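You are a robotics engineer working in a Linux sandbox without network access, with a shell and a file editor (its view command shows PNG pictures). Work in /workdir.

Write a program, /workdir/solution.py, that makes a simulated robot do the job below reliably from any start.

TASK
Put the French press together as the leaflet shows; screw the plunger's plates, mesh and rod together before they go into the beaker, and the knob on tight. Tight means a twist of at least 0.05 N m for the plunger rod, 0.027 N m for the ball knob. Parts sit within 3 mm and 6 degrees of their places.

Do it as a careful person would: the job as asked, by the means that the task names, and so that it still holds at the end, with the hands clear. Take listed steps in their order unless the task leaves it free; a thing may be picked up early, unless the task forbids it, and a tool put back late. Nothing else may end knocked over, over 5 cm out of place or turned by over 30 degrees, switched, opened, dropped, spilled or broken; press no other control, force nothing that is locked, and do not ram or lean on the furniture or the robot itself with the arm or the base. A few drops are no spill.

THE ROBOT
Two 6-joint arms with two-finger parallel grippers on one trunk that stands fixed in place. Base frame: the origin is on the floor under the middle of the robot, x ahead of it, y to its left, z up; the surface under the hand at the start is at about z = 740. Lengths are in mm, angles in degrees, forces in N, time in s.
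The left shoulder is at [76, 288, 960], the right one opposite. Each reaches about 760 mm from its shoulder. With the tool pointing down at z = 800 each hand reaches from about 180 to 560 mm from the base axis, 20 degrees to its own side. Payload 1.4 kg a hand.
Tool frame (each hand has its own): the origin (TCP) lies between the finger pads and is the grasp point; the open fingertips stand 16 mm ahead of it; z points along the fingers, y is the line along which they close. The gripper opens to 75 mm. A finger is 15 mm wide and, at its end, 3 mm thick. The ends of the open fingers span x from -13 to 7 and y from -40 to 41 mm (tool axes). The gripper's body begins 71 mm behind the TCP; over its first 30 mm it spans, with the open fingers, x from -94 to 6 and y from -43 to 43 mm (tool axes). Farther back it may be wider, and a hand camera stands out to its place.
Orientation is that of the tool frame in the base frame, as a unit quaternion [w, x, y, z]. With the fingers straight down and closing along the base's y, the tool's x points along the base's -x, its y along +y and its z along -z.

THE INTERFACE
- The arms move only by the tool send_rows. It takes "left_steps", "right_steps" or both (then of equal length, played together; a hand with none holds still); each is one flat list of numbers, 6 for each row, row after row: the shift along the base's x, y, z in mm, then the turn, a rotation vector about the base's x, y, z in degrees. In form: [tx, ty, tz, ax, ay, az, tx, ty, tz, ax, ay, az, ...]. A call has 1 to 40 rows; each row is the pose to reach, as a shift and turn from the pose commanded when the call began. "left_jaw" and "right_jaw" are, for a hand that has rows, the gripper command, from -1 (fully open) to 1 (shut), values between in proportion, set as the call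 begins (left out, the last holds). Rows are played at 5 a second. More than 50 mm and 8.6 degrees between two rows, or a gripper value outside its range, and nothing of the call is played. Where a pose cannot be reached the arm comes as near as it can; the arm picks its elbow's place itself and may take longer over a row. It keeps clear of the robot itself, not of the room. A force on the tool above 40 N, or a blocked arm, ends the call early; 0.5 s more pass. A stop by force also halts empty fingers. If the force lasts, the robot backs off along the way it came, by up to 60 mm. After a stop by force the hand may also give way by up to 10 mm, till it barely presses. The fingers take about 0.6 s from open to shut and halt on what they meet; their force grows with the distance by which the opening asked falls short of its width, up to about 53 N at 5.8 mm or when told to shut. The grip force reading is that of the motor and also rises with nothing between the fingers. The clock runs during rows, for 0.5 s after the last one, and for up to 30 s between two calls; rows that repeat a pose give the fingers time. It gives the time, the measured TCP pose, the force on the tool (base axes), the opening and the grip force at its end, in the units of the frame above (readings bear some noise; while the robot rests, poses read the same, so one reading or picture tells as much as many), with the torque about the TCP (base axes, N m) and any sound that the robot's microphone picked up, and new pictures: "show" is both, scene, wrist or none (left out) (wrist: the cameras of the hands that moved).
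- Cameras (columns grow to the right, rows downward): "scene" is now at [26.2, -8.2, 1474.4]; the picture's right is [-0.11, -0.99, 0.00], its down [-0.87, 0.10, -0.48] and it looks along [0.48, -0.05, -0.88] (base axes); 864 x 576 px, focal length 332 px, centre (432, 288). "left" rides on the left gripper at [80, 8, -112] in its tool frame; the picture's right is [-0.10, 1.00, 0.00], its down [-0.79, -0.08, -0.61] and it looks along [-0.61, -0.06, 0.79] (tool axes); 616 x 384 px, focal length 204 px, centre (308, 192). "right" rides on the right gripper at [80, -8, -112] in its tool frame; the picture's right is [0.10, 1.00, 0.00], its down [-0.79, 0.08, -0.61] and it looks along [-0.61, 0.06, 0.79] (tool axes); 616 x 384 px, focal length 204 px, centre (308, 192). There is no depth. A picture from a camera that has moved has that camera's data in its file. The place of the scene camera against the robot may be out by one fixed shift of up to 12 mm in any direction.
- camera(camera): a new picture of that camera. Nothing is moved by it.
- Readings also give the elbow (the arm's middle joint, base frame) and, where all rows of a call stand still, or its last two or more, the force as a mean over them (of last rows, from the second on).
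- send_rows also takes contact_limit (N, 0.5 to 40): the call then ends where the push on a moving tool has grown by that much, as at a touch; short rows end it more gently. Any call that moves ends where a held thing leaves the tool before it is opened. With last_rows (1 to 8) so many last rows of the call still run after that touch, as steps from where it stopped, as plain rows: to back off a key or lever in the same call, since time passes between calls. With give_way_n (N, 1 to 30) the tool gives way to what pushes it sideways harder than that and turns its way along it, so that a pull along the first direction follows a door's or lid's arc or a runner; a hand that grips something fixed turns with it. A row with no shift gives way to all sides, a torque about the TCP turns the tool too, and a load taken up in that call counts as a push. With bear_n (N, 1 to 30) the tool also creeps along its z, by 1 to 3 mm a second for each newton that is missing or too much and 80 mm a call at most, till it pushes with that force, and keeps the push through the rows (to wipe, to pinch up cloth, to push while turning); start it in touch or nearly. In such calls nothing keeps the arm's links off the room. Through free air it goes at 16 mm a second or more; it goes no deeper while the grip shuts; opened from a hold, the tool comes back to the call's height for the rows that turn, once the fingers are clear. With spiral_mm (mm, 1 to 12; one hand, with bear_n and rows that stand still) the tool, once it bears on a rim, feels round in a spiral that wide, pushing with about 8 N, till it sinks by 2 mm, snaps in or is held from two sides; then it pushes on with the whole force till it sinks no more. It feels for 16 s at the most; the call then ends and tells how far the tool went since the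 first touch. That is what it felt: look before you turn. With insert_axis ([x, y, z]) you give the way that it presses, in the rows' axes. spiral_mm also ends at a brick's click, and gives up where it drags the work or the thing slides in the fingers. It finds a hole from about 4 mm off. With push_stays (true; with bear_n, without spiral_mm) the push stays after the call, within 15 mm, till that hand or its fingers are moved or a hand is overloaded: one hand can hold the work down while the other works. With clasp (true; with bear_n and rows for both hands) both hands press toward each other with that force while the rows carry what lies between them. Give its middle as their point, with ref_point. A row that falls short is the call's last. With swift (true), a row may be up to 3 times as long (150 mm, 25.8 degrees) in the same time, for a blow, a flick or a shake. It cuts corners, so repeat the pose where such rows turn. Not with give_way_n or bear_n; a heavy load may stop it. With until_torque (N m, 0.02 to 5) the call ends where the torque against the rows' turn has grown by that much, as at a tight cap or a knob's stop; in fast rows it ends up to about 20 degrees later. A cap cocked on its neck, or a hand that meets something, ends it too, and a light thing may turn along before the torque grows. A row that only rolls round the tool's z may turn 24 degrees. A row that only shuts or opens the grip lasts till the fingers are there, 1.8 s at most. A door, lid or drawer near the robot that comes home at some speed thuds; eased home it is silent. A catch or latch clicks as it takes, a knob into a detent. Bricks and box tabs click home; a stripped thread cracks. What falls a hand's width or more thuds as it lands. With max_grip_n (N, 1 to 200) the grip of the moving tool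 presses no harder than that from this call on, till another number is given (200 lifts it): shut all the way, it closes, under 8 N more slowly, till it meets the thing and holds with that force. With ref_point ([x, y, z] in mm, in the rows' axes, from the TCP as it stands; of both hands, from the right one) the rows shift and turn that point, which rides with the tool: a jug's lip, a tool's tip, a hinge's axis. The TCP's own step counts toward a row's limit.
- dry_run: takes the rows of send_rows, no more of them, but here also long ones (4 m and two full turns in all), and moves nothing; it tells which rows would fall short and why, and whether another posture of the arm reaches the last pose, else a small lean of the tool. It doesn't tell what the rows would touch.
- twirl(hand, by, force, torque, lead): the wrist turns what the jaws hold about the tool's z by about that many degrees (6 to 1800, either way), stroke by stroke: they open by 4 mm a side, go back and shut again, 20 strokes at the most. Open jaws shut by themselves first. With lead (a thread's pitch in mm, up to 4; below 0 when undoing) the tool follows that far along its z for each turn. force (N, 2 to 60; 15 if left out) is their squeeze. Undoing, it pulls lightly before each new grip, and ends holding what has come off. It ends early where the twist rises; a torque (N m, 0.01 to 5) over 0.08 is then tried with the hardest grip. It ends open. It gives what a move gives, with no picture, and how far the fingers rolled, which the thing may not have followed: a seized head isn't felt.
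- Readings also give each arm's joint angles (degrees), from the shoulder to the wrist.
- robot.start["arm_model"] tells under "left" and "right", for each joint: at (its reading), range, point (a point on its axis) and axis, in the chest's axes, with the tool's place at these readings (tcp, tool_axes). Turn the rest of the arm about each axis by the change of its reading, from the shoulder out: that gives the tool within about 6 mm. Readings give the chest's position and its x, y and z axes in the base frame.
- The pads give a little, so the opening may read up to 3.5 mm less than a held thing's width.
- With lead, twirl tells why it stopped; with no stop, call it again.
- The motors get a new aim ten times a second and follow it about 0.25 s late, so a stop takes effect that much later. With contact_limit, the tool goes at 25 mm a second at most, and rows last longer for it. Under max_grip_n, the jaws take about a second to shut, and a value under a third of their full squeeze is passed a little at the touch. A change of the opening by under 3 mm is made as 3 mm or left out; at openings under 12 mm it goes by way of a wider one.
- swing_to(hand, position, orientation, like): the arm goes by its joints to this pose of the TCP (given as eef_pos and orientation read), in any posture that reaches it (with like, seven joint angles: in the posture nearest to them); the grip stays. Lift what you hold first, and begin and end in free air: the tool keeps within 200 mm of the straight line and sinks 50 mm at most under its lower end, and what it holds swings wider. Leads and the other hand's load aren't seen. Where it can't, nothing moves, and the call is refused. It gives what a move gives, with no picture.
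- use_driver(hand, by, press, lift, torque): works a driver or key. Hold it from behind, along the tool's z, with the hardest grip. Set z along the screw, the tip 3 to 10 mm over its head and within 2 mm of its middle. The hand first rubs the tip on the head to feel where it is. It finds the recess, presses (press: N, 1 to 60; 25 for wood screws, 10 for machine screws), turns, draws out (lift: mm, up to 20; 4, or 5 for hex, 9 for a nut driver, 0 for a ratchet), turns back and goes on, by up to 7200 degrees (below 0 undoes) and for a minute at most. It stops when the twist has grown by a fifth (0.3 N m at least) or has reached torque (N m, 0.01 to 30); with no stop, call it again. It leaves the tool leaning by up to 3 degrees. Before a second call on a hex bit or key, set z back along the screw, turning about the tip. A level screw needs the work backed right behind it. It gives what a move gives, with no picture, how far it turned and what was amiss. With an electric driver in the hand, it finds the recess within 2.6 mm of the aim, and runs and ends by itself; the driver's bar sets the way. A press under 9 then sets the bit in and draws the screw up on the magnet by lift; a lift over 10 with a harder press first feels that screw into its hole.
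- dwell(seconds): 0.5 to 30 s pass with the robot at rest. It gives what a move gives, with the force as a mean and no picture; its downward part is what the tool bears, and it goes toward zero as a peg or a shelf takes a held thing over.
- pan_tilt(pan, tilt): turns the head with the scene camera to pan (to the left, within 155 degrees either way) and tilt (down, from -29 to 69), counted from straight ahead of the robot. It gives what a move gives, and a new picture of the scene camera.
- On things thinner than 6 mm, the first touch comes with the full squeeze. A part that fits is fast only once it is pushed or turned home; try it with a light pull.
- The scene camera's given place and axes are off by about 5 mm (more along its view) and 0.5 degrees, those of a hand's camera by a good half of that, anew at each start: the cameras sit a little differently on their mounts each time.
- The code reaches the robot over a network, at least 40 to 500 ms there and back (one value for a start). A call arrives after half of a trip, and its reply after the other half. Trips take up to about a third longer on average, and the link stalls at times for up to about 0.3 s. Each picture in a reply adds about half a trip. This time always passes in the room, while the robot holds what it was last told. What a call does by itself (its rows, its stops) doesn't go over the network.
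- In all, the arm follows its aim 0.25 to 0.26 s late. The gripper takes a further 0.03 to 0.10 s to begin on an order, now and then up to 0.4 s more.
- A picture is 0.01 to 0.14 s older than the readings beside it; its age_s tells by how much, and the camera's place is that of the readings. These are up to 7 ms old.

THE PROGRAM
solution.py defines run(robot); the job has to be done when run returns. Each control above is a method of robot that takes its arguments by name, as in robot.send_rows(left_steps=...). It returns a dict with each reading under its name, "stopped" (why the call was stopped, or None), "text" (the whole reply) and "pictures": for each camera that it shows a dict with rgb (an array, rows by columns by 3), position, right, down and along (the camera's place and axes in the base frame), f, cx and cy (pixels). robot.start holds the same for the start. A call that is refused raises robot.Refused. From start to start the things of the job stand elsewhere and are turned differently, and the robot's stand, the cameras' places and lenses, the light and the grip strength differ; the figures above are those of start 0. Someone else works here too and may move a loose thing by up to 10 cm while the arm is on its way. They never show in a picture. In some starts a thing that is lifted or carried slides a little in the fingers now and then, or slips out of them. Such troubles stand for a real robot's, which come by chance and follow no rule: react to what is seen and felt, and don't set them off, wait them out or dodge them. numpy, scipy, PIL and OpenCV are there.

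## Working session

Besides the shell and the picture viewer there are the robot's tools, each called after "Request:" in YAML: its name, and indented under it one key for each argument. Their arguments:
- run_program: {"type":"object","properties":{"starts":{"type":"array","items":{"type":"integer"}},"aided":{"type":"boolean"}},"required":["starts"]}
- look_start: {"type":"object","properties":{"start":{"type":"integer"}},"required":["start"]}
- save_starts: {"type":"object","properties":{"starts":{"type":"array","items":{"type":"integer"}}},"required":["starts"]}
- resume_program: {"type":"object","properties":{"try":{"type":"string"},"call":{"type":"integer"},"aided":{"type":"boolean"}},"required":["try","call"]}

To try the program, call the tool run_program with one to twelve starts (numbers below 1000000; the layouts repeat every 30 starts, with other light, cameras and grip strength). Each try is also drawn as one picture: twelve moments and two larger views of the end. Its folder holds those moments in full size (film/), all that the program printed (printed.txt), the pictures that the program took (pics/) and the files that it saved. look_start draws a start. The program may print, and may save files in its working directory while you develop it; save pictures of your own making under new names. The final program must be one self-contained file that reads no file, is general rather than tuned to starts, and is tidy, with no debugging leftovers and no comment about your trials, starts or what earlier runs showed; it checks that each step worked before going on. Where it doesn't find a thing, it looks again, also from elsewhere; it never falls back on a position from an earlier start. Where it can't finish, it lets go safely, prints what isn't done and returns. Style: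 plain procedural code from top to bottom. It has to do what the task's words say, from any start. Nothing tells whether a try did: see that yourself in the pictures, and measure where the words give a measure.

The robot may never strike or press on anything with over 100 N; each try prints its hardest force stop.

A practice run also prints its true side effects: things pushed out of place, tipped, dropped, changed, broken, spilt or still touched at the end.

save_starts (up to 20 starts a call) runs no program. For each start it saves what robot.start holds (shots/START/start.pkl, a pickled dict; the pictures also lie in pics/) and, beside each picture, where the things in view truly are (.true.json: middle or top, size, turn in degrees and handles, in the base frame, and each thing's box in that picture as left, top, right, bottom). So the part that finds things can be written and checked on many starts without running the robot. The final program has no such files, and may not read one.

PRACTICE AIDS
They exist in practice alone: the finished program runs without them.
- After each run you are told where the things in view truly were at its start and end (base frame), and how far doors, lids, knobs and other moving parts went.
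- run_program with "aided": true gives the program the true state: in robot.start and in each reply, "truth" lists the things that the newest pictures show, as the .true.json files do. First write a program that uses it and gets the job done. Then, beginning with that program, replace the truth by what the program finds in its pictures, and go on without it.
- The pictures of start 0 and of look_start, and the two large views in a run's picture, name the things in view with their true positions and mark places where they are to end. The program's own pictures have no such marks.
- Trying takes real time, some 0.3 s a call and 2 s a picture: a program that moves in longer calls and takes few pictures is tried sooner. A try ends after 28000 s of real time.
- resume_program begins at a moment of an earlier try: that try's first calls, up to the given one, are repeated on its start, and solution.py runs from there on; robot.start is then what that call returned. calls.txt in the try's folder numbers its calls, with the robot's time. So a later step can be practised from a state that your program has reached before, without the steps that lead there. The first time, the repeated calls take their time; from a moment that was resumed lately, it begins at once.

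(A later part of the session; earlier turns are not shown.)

```bash
cd /workdir && W=165 tools/L 027_start27 | sed -n '/take lid/,$p' | head -22; echo; W=165 tools/L 027_start28 | sed -n '/take collar/,$p' | head -24; for s in 0 11 3 4 27 28; do tools/L 027_start$s | sed -n '/SCREW_ROD/,$p' | grep -E "feel_down|take" | head -24| awk '{printf "%s ", $NF}'; echo; done
```

```text
[403 813] take lid 
[405 816] v119 held lid [333.6 -272.4 779.7] m 0.8 148 in [-3.6 0.6 18.2] [0.8 -0.] lean 0.6 op 58.5 | 336 -275 779 t1 y-113
[405 816] best_stance pitch 1 twist 0
[406 821] v120 held lid [317.3 11.7 952.6] m 0.89 148 in [-3.6 0.6 18.5] [0.9 0.1] lean 6.3 op 58.5 | 318 8 949 t5 y-68
[406 821] v120 stand collar [297.4 -12.1 858.5] m 0.8 182 y 44 dz 1.6 | 299 -15 859 t0 y-74
[408 823] v121 held lid [298.1 -11. 934.5] m 0.86 148 in [-3.6 0.6 18.6] [1. 0.2] lean 0.1 op 58.5 | 300 -13 934 t1 y-68
[408 823] v121 stand collar [297.2 -13.3 858.5] m 0.87 127 y 44 dz 0.7 | 299 -15 859 t0 y-74
[412 828] v122 held lid [296.1 -13. 929.7] m 0.86 148 in [-3.6 0.5 18.5] [1. 0.3] lean 0.4 op 58.5 | 298 -15 928 t2 y-68
[412 828] v122 stand collar [297.5 -12.9 858.5] m 0.84 120 y 44 dz 0.8 | 299 -15 859 t0 y-74
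[415 831] v123 held lid [296.6 -11.9 930.7] m 0.86 148 in [-3.6 0.5 18.4] [1. 0.4] lean 0.3 op 58.5 | 298 -14 930 t1 y-68
[415 831] v123 stand collar [297.5 -12.9 858.5] m 0.86 120 y 44 dz 1.2 | 299 -15 859 t0 y-74
[416 831] v124 held lid [296.7 -11.9 930.7] m 0.86 148 in [-3.6 0.5 18.4] [1. 0.4] lean 0.3 op 58.5 | 298 -14 930 t1 y-68
[416 831] v124 stand collar [297.5 -13. 858.5] m 0.85 120 y 44 dz 1.2 | 299 -15 859 t0 y-74
[417 831] v125 held lid [296.7 -11.9 930.8] m 0.88 147 in [-3.6 0.4 18.4] [1. 0.5] lean 0.4 op 58.5 | 298 -14 930 t1 y-68
[417 831] v125 stand collar [297.5 -13. 858.5] m 0.85 121 y 44 dz 1 | 299 -15 859 t0 y-74
[425 842] feel_down collar 56.05 
[426 842] v126 held lid [297.2 -11.8 914.2] m 0.85 146 in [-3.5 0.4 18.3] [1. 0.5] lean 0.4 op 58.5 | 298 -13 913 t1 y-68
[426 842] thread_on collar 11.45 
[430 848] feel_down collar 29.06 
[434 852] feel_down collar 22.99 
[434 852] !!! seat_lid Mishap("the lid doesn't go home") 
[436 855] RECOVER 

[435 921] take collar 
[437 925] v118 held collar [581.8 -190.1 775.3] m 0.47 274 in [2.3 0.4 28.] [-18.5 -0.4] lean 1.4 op 58.5 | 580 -189 775 t1 y-86
[437 925] best_stance pitch 19 twist 0
[438 930] v119 held collar [402.3 -19.4 948.9] m 0.44 274 in [2.4 0.5 28.3] [-18.5 -0.4] lean 0.1 op 58.5 | 403 -16 948 t1 y-58
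[438 930] v119 stand frame [377.3 -37.8 740.] m 0.45 283 y -51 dz -2.2 | 376 -35 740 t0 y-60
[441 937] v120 held collar [379.1 -38.9 888.3] m 0.43 267 in [2.4 0.5 28.3] [-18.4 -0.5] lean 0.4 op 58.5 | 378 -36 887 t1 y-59
[441 937] v120 stand frame [378.9 -37.1 740.] m 0.55 409 y -52 dz -0.2 | 376 -35 740 t0 y-60
[446 948] v121 held collar [378.8 -38. 877.8] m 0.42 263 in [2.3 0.5 28.3] [-18.3 -0.7] lean 0.4 op 58.5 | 378 -36 877 t1 y-59
[446 948] v121 stand frame [378.6 -36.5 740.] m 0.51 402 y -52 dz 0 | 376 -35 740 t0 y-60
[449 956] v122 held collar [378.6 -36.7 879.] m 0.43 262 in [2.3 0.5 28.3] [-18.3 -0.7] lean 0.5 op 58.5 | 379 -35 878 t1 y-59
[449 956] v122 stand frame [378.2 -36.3 740.] m 0.52 407 y -52 dz -0 | 376 -35 740 t0 y-60
[456 971] feel_down frame 124.9 
[457 971] v123 held collar [377.7 -36.7 865.1] m 0.41 261 in [2.3 0.5 28.3] [-18.3 -0.6] lean 0.5 op 58.5 | 377 -35 864 t1 y-59
[457 971] thread_on frame 10.1 
[457 971] feel_down frame 124.9 
[460 979] feel_down frame 124.04 
[460 979] !!! seat_collar Mishap("the collar doesn't go home") 
[462 983] RECOVER 
[462 983] take collar 
[464 986] v124 held collar [375.6 -37.9 909.7] m 0.45 273 in [2.3 0.5 28.3] [-18.3 -0.7] lean 0.4 op 58.5 | 376 -36 908 t0 y-59
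[464 986] best_stance pitch 19 twist 0
[465 989] v125 held collar [400.9 -19.6 950.6] m 0.43 273 in [2.4 0.5 28.3] [-18.4 -0.6] lean 0.1 op 58.5 | 400 -15 950 t1 y-59
[465 989] v125 stand frame [378.7 -39. 740.] m 0.48 283 y -54 dz -2.6 | 376 -35 740 t0 y-60
[468 996] v126 held collar [380.8 -38.8 887.4] m 0.44 265 in [2.3 0.5 28.3] [-18.3 -0.7] lean 0.5 op 58.5 | 380 -36 886 t1 y-59
rod 112.37 23.91 14.37 collar 125.14 125.11 119.54 lid 55.73 30.55 20.66 knob 50.93 46.86 
rod 111.1 24.63 14.9 collar 125.22 125.25 122.61 lid 54.96 30.4 21.99 knob 53.12 48.92 
rod 112.29 24.73 14.77 collar 125.09 124.97 120.25 lid 56.14 30.09 19.08 knob 50.8 50.66 50.79 50.35 50.59 50.8 50.91 50.47 51.1 50.77 50.81 
rod 112.84 24.94 14.62 collar 124.35 124.38 121.77 lid 55.37 30.68 22.4 knob knob 
rod 112.87 25.06 14.04 collar 125.09 125.07 119.23 lid 56.05 29.06 22.99 lid 54.87 30.07 22.87 lid 55.14 29.94 23.29 
rod 112.75 24.54 14.74 collar 124.9 124.9 124.04 collar 125.49 125.52 124.19 collar 125.18 125.15 124.1 
```

```bash
cd /workdir; ls; wc -l src/*.py
```

```text
exp
pics
runs
shots
solution.py
src
start0
tools
view
   79 src/10_geometry.py
  123 src/20_shapes.py
  148 src/30_vision.py
  104 src/40_arm.py
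  176 src/50_motion.py
  113 src/60_survey.py
  126 src/65_finding.py
  245 src/70_skills.py
  222 src/80_job.py
   40 src/90_run.py
 1376 total
```

```bash
cd /workdir; cat src/10_geometry.py src/20_shapes.py src/30_vision.py
```

```text
import cv2
import numpy as np
from scipy.optimize import least_squares
from scipy.spatial.transform import Rotation

UP = np.array([0.0, 0.0, 1.0])
TABLE = 740.0


class Mishap(Exception):
    """Something went wrong in a step."""


# ---------------------------------------------------------------- poses (4 x 4, mm and degrees)

def rotation(turn):
    return cv2.Rodrigues(np.radians(np.asarray(turn, float)))[0]


def turn_of(matrix):
    return Rotation.from_matrix(matrix[:3, :3]).as_rotvec(degrees=True)


def pose(place=(0, 0, 0), axes=np.eye(3)):
    result = np.eye(4)
    result[:3, :3], result[:3, 3] = axes, place
    return result


def inverse(frame):
    return pose(-frame[:3, :3].T @ frame[:3, 3], frame[:3, :3].T)


def carry(frame, points):
    return np.asarray(points, float) @ frame[:3, :3].T + frame[:3, 3]


def shifted(frame, shift):
    return pose(shift) @ frame


def turned(frame, turn, about):
    axes = rotation(turn)
    return pose(about - axes @ about, axes) @ frame


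def unit(vectors):
    return vectors / (np.linalg.norm(vectors, axis=-1, keepdims=True) + 1e-12)


def length(vector):
    return float(np.linalg.norm(vector))


def heading(vector):
    return float(np.degrees(np.arctan2(vector[1], vector[0])))


def level(angle):
    return np.array([np.cos(np.radians(angle)), np.sin(np.radians(angle)), 0.0])


def wrapped(angle, period=360):
    return (angle + period / 2) % period - period / 2


def tool_axes(yaw, pitch=0.0):
    """Fingers down, then swung forward by pitch toward the heading yaw."""
    return rotation(UP * yaw) @ rotation([0, -pitch, 0]) @ np.diag([-1.0, 1.0, -1.0])


def righting(axis):
    """The turn that makes this axis upright."""
    return unit(np.cross(axis, UP)) * lean(axis)


def lean(axis):
    return float(np.degrees(np.arccos(np.clip(axis[2], -1, 1))))


# ---------------------------------------------------------------- the shapes of the things

def lathe(*sections, smooth=(), faint=(), holes=(0, 0, 0, 0), clear=False):
    """A round thing from its half sections: (radius, height) corners, anticlockwise.

    Smooth corners show only in its outline, faint ones not at all; a clear thing hides nothing.
    holes: their number, their ring's radius, their own radius and their height."""
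    solid = np.zeros((700, 200), np.uint8)
    sections = [np.array(section, float) for section in sections]
    for section in sections:
        cv2.fillPoly(solid, [np.round(section * 4).astype(np.int32)], 1)
    solid = cv2.erode(solid, np.ones((3, 3), np.uint8)) * (not clear)
    corners = np.vstack(sections)
    return dict(sections=sections, solid=solid, smooth=smooth, faint=faint, holes=holes,
                radius=corners[:, 0].max(), height=corners[:, 1].max())


def arc(radius, middle, first, last):
    return [(radius * np.cos(a), middle + radius * np.sin(a)) for a in np.radians(np.linspace(first, last, 9))]


DOME = [(25, 20.6), (20, 23), (15, 25), (10, 26.3)]
BALL = arc(13.65, 12.3, -58, 90)
FRAME = lathe([(0, 0), (37, 0), (34, 10), (34, 28), (33, 28), (30.8, 26.3), (30.8, 10), (0, 10)],
              [(30.8, 79.5), (34, 79.5), (34, 98), (33, 98), (30.8, 96.3)], smooth=[(33, 28), (33, 98)])
BEAKER = lathe([(0, 0), (30, 0), (30, 125), (0, 125)], [(0, 3), (27, 3)], clear=True)
PLATE = lathe([(0, 0), (25, 0), (25, 10), (3, 10), (3, 28), (1.8, 30), (0, 30)],
              smooth=[(3, 10), (3, 28), (1.8, 30)], faint=[(25, 0)], holes=(6, 15.5, 4.05, 10))
MESH = lathe([(3.8, 2), (6, 0), (23, 0), (25.6, 1.2), (23, 2.2)], faint=[(6, 0), (23, 0), (23, 2.2)])
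SPRING = lathe([(3.5, 6), (6, 0), (26, 0), (21.5, 6)], faint=[(6, 0), (26, 0), (21.5, 6)], holes=(10, 14.4, 2.4, 6))
SHAFT = [(0, 0), (7, 0), (7, 27.5), (3, 32), (3, 115), (3, 146), (3, 153), (1.6, 155), (0, 155)]
ROD = lathe(SHAFT, smooth=[(3, 115), (3, 153), (1.6, 155)], faint=[(3, 32)])
ROD_IN_SOCKET = lathe(SHAFT, [(8.2, 0), (12.6, 0), (12.6, 11), (8.2, 11)], smooth=ROD["smooth"], faint=[(3, 32), (7, 0), (8.2, 0), (12.6, 0)])
PLUNGER = dict(ROD, holes=(10, 14.4, 2.4, 0))  # the rod with the spring plate's holes at its foot
COLLAR = lathe([(21, 0), (26, 0), (26, 16.5), (29.75, 16.5), (29.75, 25), (22.5, 25), (21, 23.6)], smooth=[(22.5, 25)])
LID = lathe([(3.4, 27), (3.4, 0), (20, 0), (20, 7), (29.7, 7), (29.7, 16), *DOME], smooth=DOME)
KNOB = lathe([(0, 1), *BALL], smooth=BALL)
TRAY = dict(radius=137.0, height=14.0)
HANDLE = np.array([[38, 0, 90], [60, 0, 90], [73, 0, 79], [73, 0, 33], [60, 0, 22], [38, 0, 22]], float)  # its middle line

# The left hand's open fingers in its tool frame; the right hand is its mirror image.
FINGER_EDGES = np.array([[[-9.3, -37.5, 9.4], [-37.4, -37.5, -30.3]], [[-6.3, 37.5, 16.4], [-36.2, 37.5, -30.7]],
                         [[5.0, -42.2, 10.2], [5.0, -44.8, -3.8]], [[5.0, -45.9, -10.3], [5.0, -55.8, -33.9]],
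                         [[5.0, 41.1, 13.1], [5.0, 44.3, -4.1]], [[5.0, 45.8, -11.4], [5.0, 58.6, -42.0]]])
FINGER_CORNERS = np.array([[5, 0, 18], [5, 4, 18], [-6, 0, 17], [-50, 0, -50], [5, 23, -45], [5, 26, -66], [5, 0, -66]], float)
FINGERTIP = np.array([0.0, 0.0, 16.3])
PALM_CORNERS = np.array([[5, 62, -58], [5, -64, -58], [-8, 62, -110], [-8, -62, -110]], float)


def tray_edges(eye):
    """Points and directions on the outline of a tray, whose rim is rounded, as seen from eye."""
    along, rounding = np.arange(-86.0, 87, 4)[:, None], 4.7
    points, directions = [], []
    for side in (0, 90, 180, 270):
        outward, beyond = level(side), eye @ level(side) - 100
        middle = (100 - rounding) * outward + UP * (rounding if beyond > 0 else TRAY["height"] - rounding)
        points.append(middle + rounding * unit(eye[2] * outward - beyond * UP) + along * level(side + 90))
        directions.append(np.tile(level(side + 90), (len(along), 1)))
    return np.vstack(points), np.vstack(directions)


def circle(radius, spacing):
    """Points on a level circle, and its directions there."""
    angles = np.linspace(0, 2 * np.pi, max(8, int(2 * np.pi * radius / spacing)), endpoint=False)
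    spokes = np.c_[np.cos(angles), np.sin(angles), 0 * angles]
    return radius * spokes, np.cross(UP, spokes)


def round_edges(shape, eye, spacing):
    """Points and directions on the creases and the outline of a round thing, as seen from eye."""
    edges = []
    eye_radius, eye_angle = length(eye[:2]), np.arctan2(eye[1], eye[0])
    for section in shape["sections"]:
        sides = np.roll(section, -1, 0) - section
        for k, (radius, height) in enumerate(section):
            if (radius, height) in shape["faint"]:
                continue
            grazing = [(sides[j, 1] * radius + sides[j, 0] * (eye[2] - height), sides[j, 1]) for j in (k - 1, k)]
            if radius > 0:
                points, directions = circle(radius, spacing)
                before, after = (b * points @ eye / radius > a for a, b in grazing)
                shown = (before != after) | ((radius, height) not in shape["smooth"])
                edges.append((points[shown] + UP * height, directions[shown]))
            (a, b), following = grazing[1], tuple(section[(k + 1) % len(section)])
            if abs(a) < abs(b) * eye_radius and radius + following[0] > 0 and following not in shape["faint"]:
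                count = max(1, round(length(sides[k]) / spacing))
                line = section[k] + (np.arange(count)[:, None] + 0.5) / count * sides[k]
                for angle in eye_angle + np.arccos(a / b / eye_radius) * np.array([1, -1]):
                    spread = np.array([[np.cos(angle), np.sin(angle), 0], UP])
                    edges.append((line @ spread, np.tile(unit(sides[k]) @ spread, (count, 1))))
    count, ring, radius, height = shape["holes"]
    for k in range(count):
        points, directions = circle(radius, spacing)
        edges.append((points + ring * level(360 * k / count) + UP * height, directions))
    return [np.vstack(column) for column in zip(*edges)]


def hides(shape, frame, points, eye):
    """Which points this round thing hides from eye."""
    back = inverse(frame)
    points, eye = carry(back, points), carry(back, eye)
    rays = points[:, None] + unit(eye - points)[:, None] * np.arange(1.0, 200, 1.5)[:, None]
    radius, height = np.hypot(rays[..., 0], rays[..., 1]) * 4, rays[..., 2] * 4
    rows, columns = shape["solid"].shape
    cells = shape["solid"][np.clip(height + 0.5, 0, rows - 1).astype(int), np.clip(radius + 0.5, 0, columns - 1).astype(int)]
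    return (cells * (height > 0)).any(1)


def edges_of(shape, frame, view, others=()):
    """The edges of a thing that nothing else of the job hides, in its own axes."""
    eye = view["camera"][:3, 3]
    own_eye = carry(inverse(frame), eye)
    if shape is TRAY:
        return tray_edges(own_eye)
    if "points" in shape:
        return shape["points"], shape["directions"]
    points, directions = round_edges(shape, own_eye, 2.5 * length(own_eye - UP * shape["height"] / 2) / view["f"])
    seen = np.ones(len(points), bool)
    for other, other_frame in [(shape, frame), *others]:
        seen &= ~hides(other, other_frame, carry(frame, points), eye)
    return points[seen], directions[seen]


# ---------------------------------------------------------------- fitting shapes to pictures

TINT = 1.5  # how much more a change of colour counts for an edge than one of brightness


def camera_of(picture):
    return pose(picture["position"], np.array([picture["right"], picture["down"], picture["along"]], float).T)


def view_of(picture, camera):
    """A picture with its camera's pose and a map of the directions of its edges."""
    image = cv2.GaussianBlur(np.asarray(picture["rgb"], np.float32), (0, 0), 0.7)
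    tinted = image + TINT * (image - image.mean(2, keepdims=True))
    smooth = cv2.GaussianBlur(tinted, (0, 0), 0.7)
    slope = (cv2.Sobel(smooth, -1, 1, 0) + 1j * cv2.Sobel(smooth, -1, 0, 1)) / 8
    power = (np.abs(slope) ** 2).sum(2)
    grain = float(np.percentile(power, 35)) + 0.1
    field = (slope ** 2).sum(2) / (power + 8 * grain + 1.5)
    return dict(image=image, tinted=tinted, field=field, grain=grain ** 0.5, camera=camera, f=picture["f"],
                centre=np.array([picture["cx"], picture["cy"]]) - 0.5, open=np.ones(image.shape[:2], bool))


def project(view, points):
    local = carry(inverse(view["camera"]), points)
    return local[..., :2] / np.maximum(local[..., 2:], 1.0) * view["f"] + view["centre"]


def on_level(view, pixels, height):
    """Where the rays through these pixels meet the level at this height."""
    flat = (np.asarray(pixels, float) - view["centre"]) / view["f"]
    rays = np.concatenate([flat, np.ones_like(flat[..., :1])], -1) @ view["camera"][:3, :3].T
    eye = view["camera"][:3, 3]
    return eye + rays * (height - eye[2]) / np.minimum(rays[..., 2:], -1e-3)


def pixel_values(layer, pixels):
    """The layer at these pixels, and zero outside it."""
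    x, y = np.moveaxis(np.round(pixels).astype(int), -1, 0)
    inside = (x > 2) & (y > 2) & (x < layer.shape[1] - 3) & (y < layer.shape[0] - 3)
    return layer[y * inside, x * inside] * inside


def colours_at(image, pixels):
    flat = np.asarray(pixels, np.float32).reshape(len(pixels), -1, 2)
    return cv2.remap(image, flat, None, cv2.INTER_CUBIC, borderMode=cv2.BORDER_REPLICATE).reshape(*pixels.shape[:-1], 3)


def in_sight(view, points, pixels):
    """Which points are in the picture and not behind the hand's own fingers."""
    seen = pixel_values(view["open"], pixels)
    if "fingers" in view:
        across = carry(inverse(view["tool"]), points)[..., 1]
        eye = carry(inverse(view["tool"]), view["camera"][:3, 3])[1]
        for side, mask in view["fingers"].items():
            behind = np.maximum(side * across, side * eye) > view["opening"] / 2 - 1
            seen &= ~(behind & pixel_values(mask, pixels))
    return seen


def edge_lines(view, frame, points, directions):
    """The pixels of a thing's edge points, the normals of the edges there, and which are in sight."""
    placed = carry(frame, points)
    pixels = project(view, placed)
    along = unit(project(view, carry(frame, points + 0.1 * directions)) - pixels)
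    return placed, pixels, along[:, ::-1] * [-1, 1], in_sight(view, placed, pixels)


def nearest_edges(view, pixels, normals, window):
    """How far along its normal the picture's edge lies from each pixel, and how plain it is."""
    steps = np.arange(-window - 1, window + 1.01, 0.5)
    along = normals[:, ::-1] * [-1, 1]
    grid = (pixels[:, None, None] + normals[:, None, None] * steps[:, None, None]
            + along[:, None, None] * np.array([-1.0, 0, 1])[:, None])
    profile = colours_at(view["tinted"], grid).mean(2)
    slope = np.linalg.norm(profile[:, 2:] - profile[:, :-2], axis=2)
    middle, steps = slope[:, 1:-1], steps[2:-2]
    peaks = (middle >= slope[:, :-2]) & (middle > slope[:, 2:])
    merit = peaks * np.sqrt(np.maximum(middle - view["grain"], 0)) * np.exp(-0.5 * (steps / (0.7 * window)) ** 2)
    rows, best = np.arange(len(pixels)), merit.argmax(1)
    before, top, after = slope[rows, best], slope[rows, best + 1], slope[rows, best + 2]
    offsets = steps[best] + np.clip(0.25 * (after - before) / (2 * top - before - after + 1e-6), -0.5, 0.5)
    return offsets, (merit[rows, best] > 0) * top ** 2 / (top ** 2 + (4 * view["grain"] + 1) ** 2)


def fit(view, shape, frame, play, others=(), windows=(3, 2, 1.5, 1.5), expected=None, pivot=(0, 0, 0)):
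    """Move a thing's pose till its edges lie on the picture's.

    play tells how far it may differ from the expected pose: three shifts, and three turns about its point pivot.
    Gives the pose, the share of edge points that match, and their number."""
    expected = frame if expected is None else expected
    stiffness = 1 / np.maximum(np.asarray(play, float), 1e-3) ** 2
    for window in windows:
        points, directions = edges_of(shape, frame, view, others)
        if len(points) < 10:
            return frame, 0.0, 0
        _, pixels, normals, seen = edge_lines(view, frame, points, directions)
        if seen.sum() < 10:
            return frame, 0.0, 0
        points, pixels, normals = points[seen], pixels[seen], normals[seen]
        offsets, plain = nearest_edges(view, pixels, normals, window)
        targets = pixels + normals * offsets[:, None]
        for spread in (window / 2, window / 3, window / 4):
            placed, about = carry(frame, points), carry(frame, pivot)
            pixels = project(view, placed)
            misses = np.sum((targets - pixels) * normals, 1)
            pull = np.stack([np.sum((project(view, placed + 0.01 * e) - pixels) * normals, 1) for e in np.eye(3)], 1) * 100
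            slopes = np.c_[pull, np.radians(np.cross(placed - about, pull))]
            weights = plain / (1 + (misses / spread) ** 2) ** 2
            astray = np.r_[about - carry(expected, pivot), turn_of(frame @ inverse(expected))]
            step = np.linalg.solve(slopes.T * weights @ slopes + np.diag(stiffness), slopes.T @ (weights * misses) - stiffness * astray)
            frame = shifted(turned(frame, step[3:], about), step[:3])
    return frame, float(np.mean(plain * (np.abs(misses) < 0.7))), len(points)


def search(view, shape, frame, reach, others=(), axes=np.eye(3)[:2], count=4):
    """The likeliest poses of a thing among those shifted by up to reach along the two axes, and spun."""
    pixel = length(carry(frame, UP * shape["height"] / 2) - view["camera"][:3, 3]) / view["f"]
    tiles = int(np.ceil(reach / 25))
    half = reach / tiles
    line = np.linspace(-half, half, 2 * int(half / pixel / 1.2 + 1) + 1)
    grid = np.stack(np.meshgrid(line, line), -1).reshape(-1, 2) @ axes
    holes = shape.get("holes", [0])[0]
    spins = np.arange(0, 360 / holes, 6) if holes else [0]
    found = []
    for i, j, spin in np.ndindex(tiles, tiles, len(spins)):
        tile = shifted(frame, (half * (2 * np.array([i, j]) + 1) - reach) @ axes) @ pose(axes=rotation(UP * spins[spin]))
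        points, directions = edges_of(shape, tile, view, others)
        stride = len(points) // 120 + 1
        placed, _, normals, _ = edge_lines(view, tile, points[::stride], directions[::stride])
        placed = placed + grid[:, None]
        pixels = project(view, placed)
        seen = in_sight(view, placed, pixels)
        match = (pixel_values(view["field"], pixels) * (normals[:, 0] - 1j * normals[:, 1]) ** 2).real
        scores = (match * seen).sum(1) / (0.5 * seen.sum(1) + 0.5 * seen.shape[1] + 1)
        for _ in range(count):
            best = scores.argmax()
            found.append((scores[best], shifted(tile, grid[best])))
            scores[np.linalg.norm(grid - grid[best], axis=1) < 2.5 * pixel] = -1
    return [candidate for _, candidate in sorted(found, key=lambda item: -item[0])[:count]]


def locate(view, shape, frame, reach, play, others=(), axes=np.eye(3)[:2]):
    """Search for a thing near a pose and fit it. Gives what fit gives."""
    fits = [fit(view, shape, candidate, play, others) for candidate in search(view, shape, frame, reach, others, axes)]
    most = max(result[2] for result in fits) + 1
    return max(fits, key=lambda result: result[1] * (1 + result[2] / most))
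```

```bash
cd /workdir; cat src/40_arm.py src/50_motion.py
```

```text
# ---------------------------------------------------------------- the arms: readings and true poses

JOINTS = [0, 1, 3, 4, 5, 6]
SAG = np.array([0, 0.06, 0.05, 0.5, 1.7, 0])  # degrees that a joint bends unread for each N m
SOFTNESS = np.array([0.72, 0.72, 0.72, 1.43, 5.7, 5.7]) + SAG  # and that it stays behind its aim in all


def new_arm(robot, side):
    """All that is known about one arm."""
    start, model = robot.start, robot.start["arm_model"][side]
    arm = dict(robot=robot, side=side, sign=1 if side == "left" else -1, offsets=np.zeros(6), stand=np.eye(4), mount=np.eye(4),
               sightings=[], touches=[], load=None,
               chest=pose(start["chest position"], np.array(start["chest axes"], float).T),
               tool=pose(model["tcp"], Rotation.from_matrix(np.array(model["tool_axes"]).T).as_matrix()),
               points=np.array(model["point"], float)[JOINTS], axes=unit(np.array(model["axis"], float)[JOINTS]),
               at=np.array(model["at"], float)[JOINTS], limits=np.array(model["range"], float)[JOINTS])
    arm["shoulder"] = carry(arm["chest"], arm["points"][0])
    take_reading(arm, start)
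    arm["aim"] = arm["joints"]
    arm["given_mount"] = inverse(chain(arm, arm["joints"])[0]) @ camera_of(start["pictures"][side])
    return arm


def chain(arm, joints):
    """The tool's pose at these joint angles, and a point on each joint's axis with its direction."""
    frame, points, axes = arm["chest"], [], []
    for point, axis, angle in zip(arm["points"], arm["axes"], joints - arm["at"]):
        points.append(carry(frame, point))
        axes.append(frame[:3, :3] @ axis)
        frame = frame @ turned(np.eye(4), axis * angle, point)
    return frame @ arm["tool"], np.array(points), np.array(axes)


def true_chain(arm, joints):
    """The same with the errors of the arm's stand, its joints' offsets and their sag under its weight."""
    tool, points, axes = chain(arm, joints)
    masses = [(1, 1.3, points[1:3].mean(0)), (2, 0.9, points[2:4].mean(0)), (3, 0.45, points[3:5].mean(0)),
              (4, 0.35, points[5]), (5, 0.8, carry(tool, [-35, 0, -95]))]
    torques = sum((np.arange(6) <= last) * np.sum(np.cross(place - points, -0.00981 * mass * UP) * axes, 1)
                  for last, mass, place in masses)
    tool, points, axes = chain(arm, joints + arm["offsets"] + SAG * torques)
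    return arm["stand"] @ tool, carry(arm["stand"], points), axes @ arm["stand"][:3, :3].T


def solve(arm, goal, joints, model=true_chain):
    """Joint readings near the given ones that bring the tool to goal, and by how much they miss it."""
    for _ in range(25):
        tool, points, axes = model(arm, joints)
        miss = np.r_[goal[:3, 3] - tool[:3, 3], 5 * turn_of(goal @ inverse(tool))]
        if length(miss) < 0.02:
            break
        slopes = np.c_[np.radians(np.cross(axes, tool[:3, 3] - points)), 5 * axes].T
        step = np.linalg.solve(slopes.T @ slopes + 0.01 * np.eye(6), slopes.T @ miss)
        joints = np.clip(joints + step * min(1, 25 / np.abs(step).max()), *arm["limits"].T)
    return joints, length(miss)


def take_reading(arm, reply):
    side = arm["side"]
    w, x, y, z = reply[side + "_orientation"]
    read = pose(reply[side + "_eef_pos"], Rotation.from_quat([x, y, z, w]).as_matrix())
    arm["joints"] = solve(arm, read, np.array(reply[side + "_joint angles"], float)[JOINTS], chain)[0]
    arm["opening"] = reply[side + "_opening"]
    arm["force"] = np.array(reply[side + "_contact_force"], float)


def tool_pose(arm):
    return true_chain(arm, arm["joints"])[0]


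def place_view(arm, view):
    view["tool"] = true_chain(arm, view["joints"])[0]
    view["camera"] = view["tool"] @ arm["mount"] @ arm["given_mount"]
    return view


def hand_view(arm, picture):
    """A hand camera's picture, with the true pose of the camera and the places of the fingers in it."""
    joints = solve(arm, camera_of(picture) @ inverse(arm["given_mount"]), arm["joints"], chain)[0]
    view = place_view(arm, dict(view_of(picture, None), picture=picture, joints=joints, opening=arm["opening"]))

    def covered(corners):
        mask = np.zeros(view["open"].shape, np.uint8)
        cv2.fillConvexPoly(mask, cv2.convexHull(project(view, carry(view["tool"], corners)).round().astype(np.int32)), 1)
        return cv2.dilate(mask, np.ones((5, 5), np.uint8)) > 0

    view["open"] = ~covered(PALM_CORNERS)
    view["fingers"] = {side: covered((FINGER_CORNERS + [0, arm["opening"] / 2, 0]) * [1, side, 1]) for side in (-1, 1)}
    return view


def fit_mount(arm, picture):
    """How the camera truly sits on the hand, from the open fingers in its picture; and how well they match."""
    ends = (FINGER_EDGES + np.sign(FINGER_EDGES) * [0, (arm["opening"] - 75) / 2, 0]) * [1, arm["sign"], 1]
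    lines = [np.linspace(a, b, int(length(b - a) / 2)) for a, b in ends]
    shape = dict(points=np.vstack(lines), directions=unit(np.vstack([np.gradient(line, axis=0) for line in lines])), height=0)
    view = view_of(picture, arm["given_mount"])
    across, along = view["camera"][:3, :2].T, view["camera"][:3, 2]
    play = [4, 4, 4, 0.2, 0.2, 0.2]
    fits = [locate(view, shape, pose(along * depth), 8, play, axes=across) for depth in (-8, -4, 0, 4, 8)]
    frame, match, _ = fit(view, shape, max(fits, key=lambda result: result[1])[0], play, expected=np.eye(4))
    return inverse(frame), match



# ---------------------------------------------------------------- moving

def send(arm, path, opening=None, look=False, **options):
    """Send the arm through these joint readings. Gives a view at the end, if asked for."""
    side = arm["side"]
    if opening is not None:
        options[side + "_jaw"] = float(np.clip(1 - opening / 37.5, -1, 1))
    for first in range(0, len(path), 40):
        part, start = path[first:first + 40], chain(arm, arm["aim"])[0]
        goals = [chain(arm, joints)[0] for joints in part]
        rows = [np.r_[goal[:3, 3] - start[:3, 3], turn_of(goal @ inverse(start))] for goal in goals]
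        reply = arm["robot"].send_rows(**{side + "_steps": np.round(rows, 3).ravel().tolist()}, **options,
                                       show="wrist" if look and first + 40 >= len(path) else "none")
        take_reading(arm, reply)
        arm["aim"] = arm["joints"] if reply["stopped"] or "out of reach" in reply["text"] else part[-1]
        arm["tight"] = "the torque grew" in (reply["stopped"] or "")
        if reply["stopped"] and not arm["tight"]:
            raise Mishap(f"the {side} arm was stopped: {reply['stopped']}")
    if look:
        picture = reply.get("pictures", {}).get(side)
        return hand_view(arm, picture) if picture else look_now(arm)


def look_now(arm):
    return hand_view(arm, arm["robot"].camera(camera=arm["side"])["pictures"][arm["side"]])


def aim_pose(arm):
    return true_chain(arm, arm["aim"])[0]


def between(start, goal, step):
    """Poses on the straight way from start to goal, at most step and 7 degrees apart."""
    shift, turn = goal[:3, 3] - start[:3, 3], turn_of(goal @ inverse(start))
    count = int(np.ceil(max(length(shift) / step, length(turn) / 7, 1)))
    return [shifted(turned(start, turn * share, start[:3, 3]), shift * share) for share in np.arange(1, count + 1) / count]


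def move(arm, *goals, step=36.0, rest=1, **options):
    """Take the tool along straight lines through these poses, and rest for some rows."""
    path = [arm["aim"]]
    for start, goal in zip([aim_pose(arm), *goals], goals):
        for waypoint in between(start, goal, step):
            joints, miss = solve(arm, waypoint, path[-1])
            if miss > 25:
                raise Mishap(f"the {arm['side']} hand doesn't reach {np.round(waypoint[:3, 3])}")
            pieces = len(between(chain(arm, path[-1])[0], chain(arm, joints)[0], 42))
            path += list(np.linspace(path[-1], joints, pieces + 1)[1:])
    return send(arm, path[1:] + path[-1:] * rest, **options)


def shift_hand(arm, shift, **options):
    return move(arm, shifted(aim_pose(arm), shift), **options)


def set_fingers(arm, opening, **options):
    return send(arm, [arm["aim"]] * 3, opening=opening, **options)


def grips(arm, width):
    return -4.5 < arm["opening"] - width < 3


def pressing(arm, joints, force):
    """The aim at which the soft joints stay at these angles and press the tool straight down with this force."""
    tool, points, axes = true_chain(arm, joints)
    return joints + SOFTNESS * np.sum(np.cross(tool[:3, 3] - points, -0.001 * force * UP) * axes, 1)


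def steer(arm, point, target, near):
    """Nudge the tool till this point of it is at target by the readings."""
    for _ in range(4):
        miss = target - carry(tool_pose(arm), point)
        if length(miss * [1, 1, 0.5]) < near:
            return
        shift_hand(arm, miss * (0.9 if length(miss) > 4 else 0.7), step=10)


def lower(arm, point, target, step, push):
    """Take this point of the tool straight down to target. Tells how far above it something stopped it.

    It stops where the aim has gone push mm farther than the tool; the soft arm then presses with some 0.7 N a mm."""
    pressed = -2.0  # the joints' play, till the tool has begun to sink
    while True:
        miss = target - carry(tool_pose(arm), point)
        if miss[2] > -0.7 or pressed > push:
            return -miss[2]
        drop = min(step, 0.3 - miss[2]) if pressed < 2 else min(step, 3.0)
        shift_hand(arm, [*np.clip(0.7 * miss[:2], -1.5, 1.5), -drop], step=4)
        sunk = (target - carry(tool_pose(arm), point) - miss)[2]
        pressed = drop - sunk + (0 if sunk > 0.7 * drop else pressed)


# ---------------------------------------------------------------- reaching and keeping clear

def bearing(arm, place):
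    """The heading from the shoulder to a place."""
    return heading(np.asarray(place) - arm["shoulder"])


def reaches(arm, goal, spare=8.0):
    """Whether the tool can take this pose, and one a little higher and farther out."""
    toward = bearing(arm, goal[:3, 3])
    joints = np.array([-arm["sign"] * toward, 25, 80, 60, 90, 0])
    joints, miss = solve(arm, shifted(goal, spare * (level(toward) + UP)), joints)
    return miss < 0.1 and np.all(np.abs(joints[:, None] - arm["limits"]) > 2)


def within_reach(arm, goal):
    """This pose of the tool, pitched away from the shoulder as far as it takes to reach it."""
    for pitch in range(0, 57, 3):
        pitched = turned(goal, -pitch * level(bearing(arm, goal[:3, 3]) + 90), goal[:3, 3])
        if reaches(arm, pitched):
            return pitched
    raise Mishap(f"the {arm['side']} hand doesn't reach {np.round(goal[:3, 3])}")


def facing(arm, place, twist=0.0):
    """The tool's pose at a place, facing away from the shoulder but for a twist."""
    return within_reach(arm, pose(place, tool_axes(bearing(arm, place) + twist)))


def posts_of(part, frame=None):
    """Upright cylinders round a part: rows of x, y, foot, top and radius."""
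    frame, shape = part["pose"] if frame is None else frame, part["shape"]
    rings = [((0, 0, 0), shape["radius"])] + [((60, 0, 0), 20)] * (shape is FRAME)
    return np.array([[*carry(frame, foot), frame[2, 3] + shape["height"], radius] for foot, radius in rings])


def hand_posts(arm, tool, opening):
    """The same round the fingers, the gripper's body and the camera."""
    half, side = opening / 2, 8 * arm["sign"]
    balls = np.array([[0, half + 2, 10, 8], [-8, half + 6, -12, 14], [-12, half + 11, -42, 19], [-45, half + 11, -45, 15],
                      [-5, 52, -66, 14], [-45, 52, -66, 14], [-80, 52, -66, 16], [-80, 18, -66, 16], [-5, 18, -66, 14]])
    balls = np.vstack([balls, balls * [1, -1, 1, 1], [[45, side / 2, -107, 14], [88, side, -118, 24]]])
    centres, radii = carry(tool, balls[:, :3]), balls[:, 3]
    return np.c_[centres[:, :2], centres[:, 2] - radii, centres[:, 2] + radii, radii]


def room(posts, things):
    """The least gap between these cylinders and the things, beside or above them."""
    others = np.vstack([[[0, 0, 0, 0, 0]]] + [posts_of(thing) for thing in things])
    beside = np.linalg.norm(posts[:, None, :2] - others[:, :2], axis=2) - posts[:, None, 4] - others[:, 4]
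    return np.maximum(beside, posts[:, None, 2] - others[:, 3]).min()


def travel(arm, goal, things, **options):
    """Go up, across and down to goal, so that the hand and its load pass over the things."""
    start, load = aim_pose(arm), arm["load"]
    things = [thing for thing in things if not load or thing["stack"] is not load["stack"]]
    opening = max(arm["opening"], options.get("opening", 0))
    for height in np.arange(max(start[2, 3], goal[2, 3]), 1150, 10):
        ends = [shifted(end, UP * (height - end[2, 3])) for end in (start, goal)]
        posts = [hand_posts(arm, tool, opening) for tool in [ends[0], *between(*ends, 12)]]
        for part in load["stack"] if load else []:
            posts += [posts_of(part, tool @ load["in_hand"] @ inverse(load["pose"]) @ part["pose"]) for tool in between(*ends, 12)]
        if room(np.vstack(posts), things) > 14:
            break
    rise = [within_reach(arm, ends[0])] if height > start[2, 3] + 1 else []
    across = [within_reach(arm, ends[1])] if height > goal[2, 3] + 1 else []
    return move(arm, *rise, *across, goal, step=28.0 if load else 36.0, **options)


def park(arm):
    """Bring the empty hand up and out to its own side."""
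    now = aim_pose(arm)
    rise = [facing(arm, [now[0, 3], now[1, 3], 975])] if now[2, 3] < 975 else []
    move(arm, *rise, facing(arm, [270, 470 * arm["sign"], 985]), opening=75)


def clear_away(arm):
    """Park a hand that isn't out at its own side."""
    if tool_pose(arm)[1, 3] * arm["sign"] < 440 or tool_pose(arm)[2, 3] < 950:
        park(arm)
```

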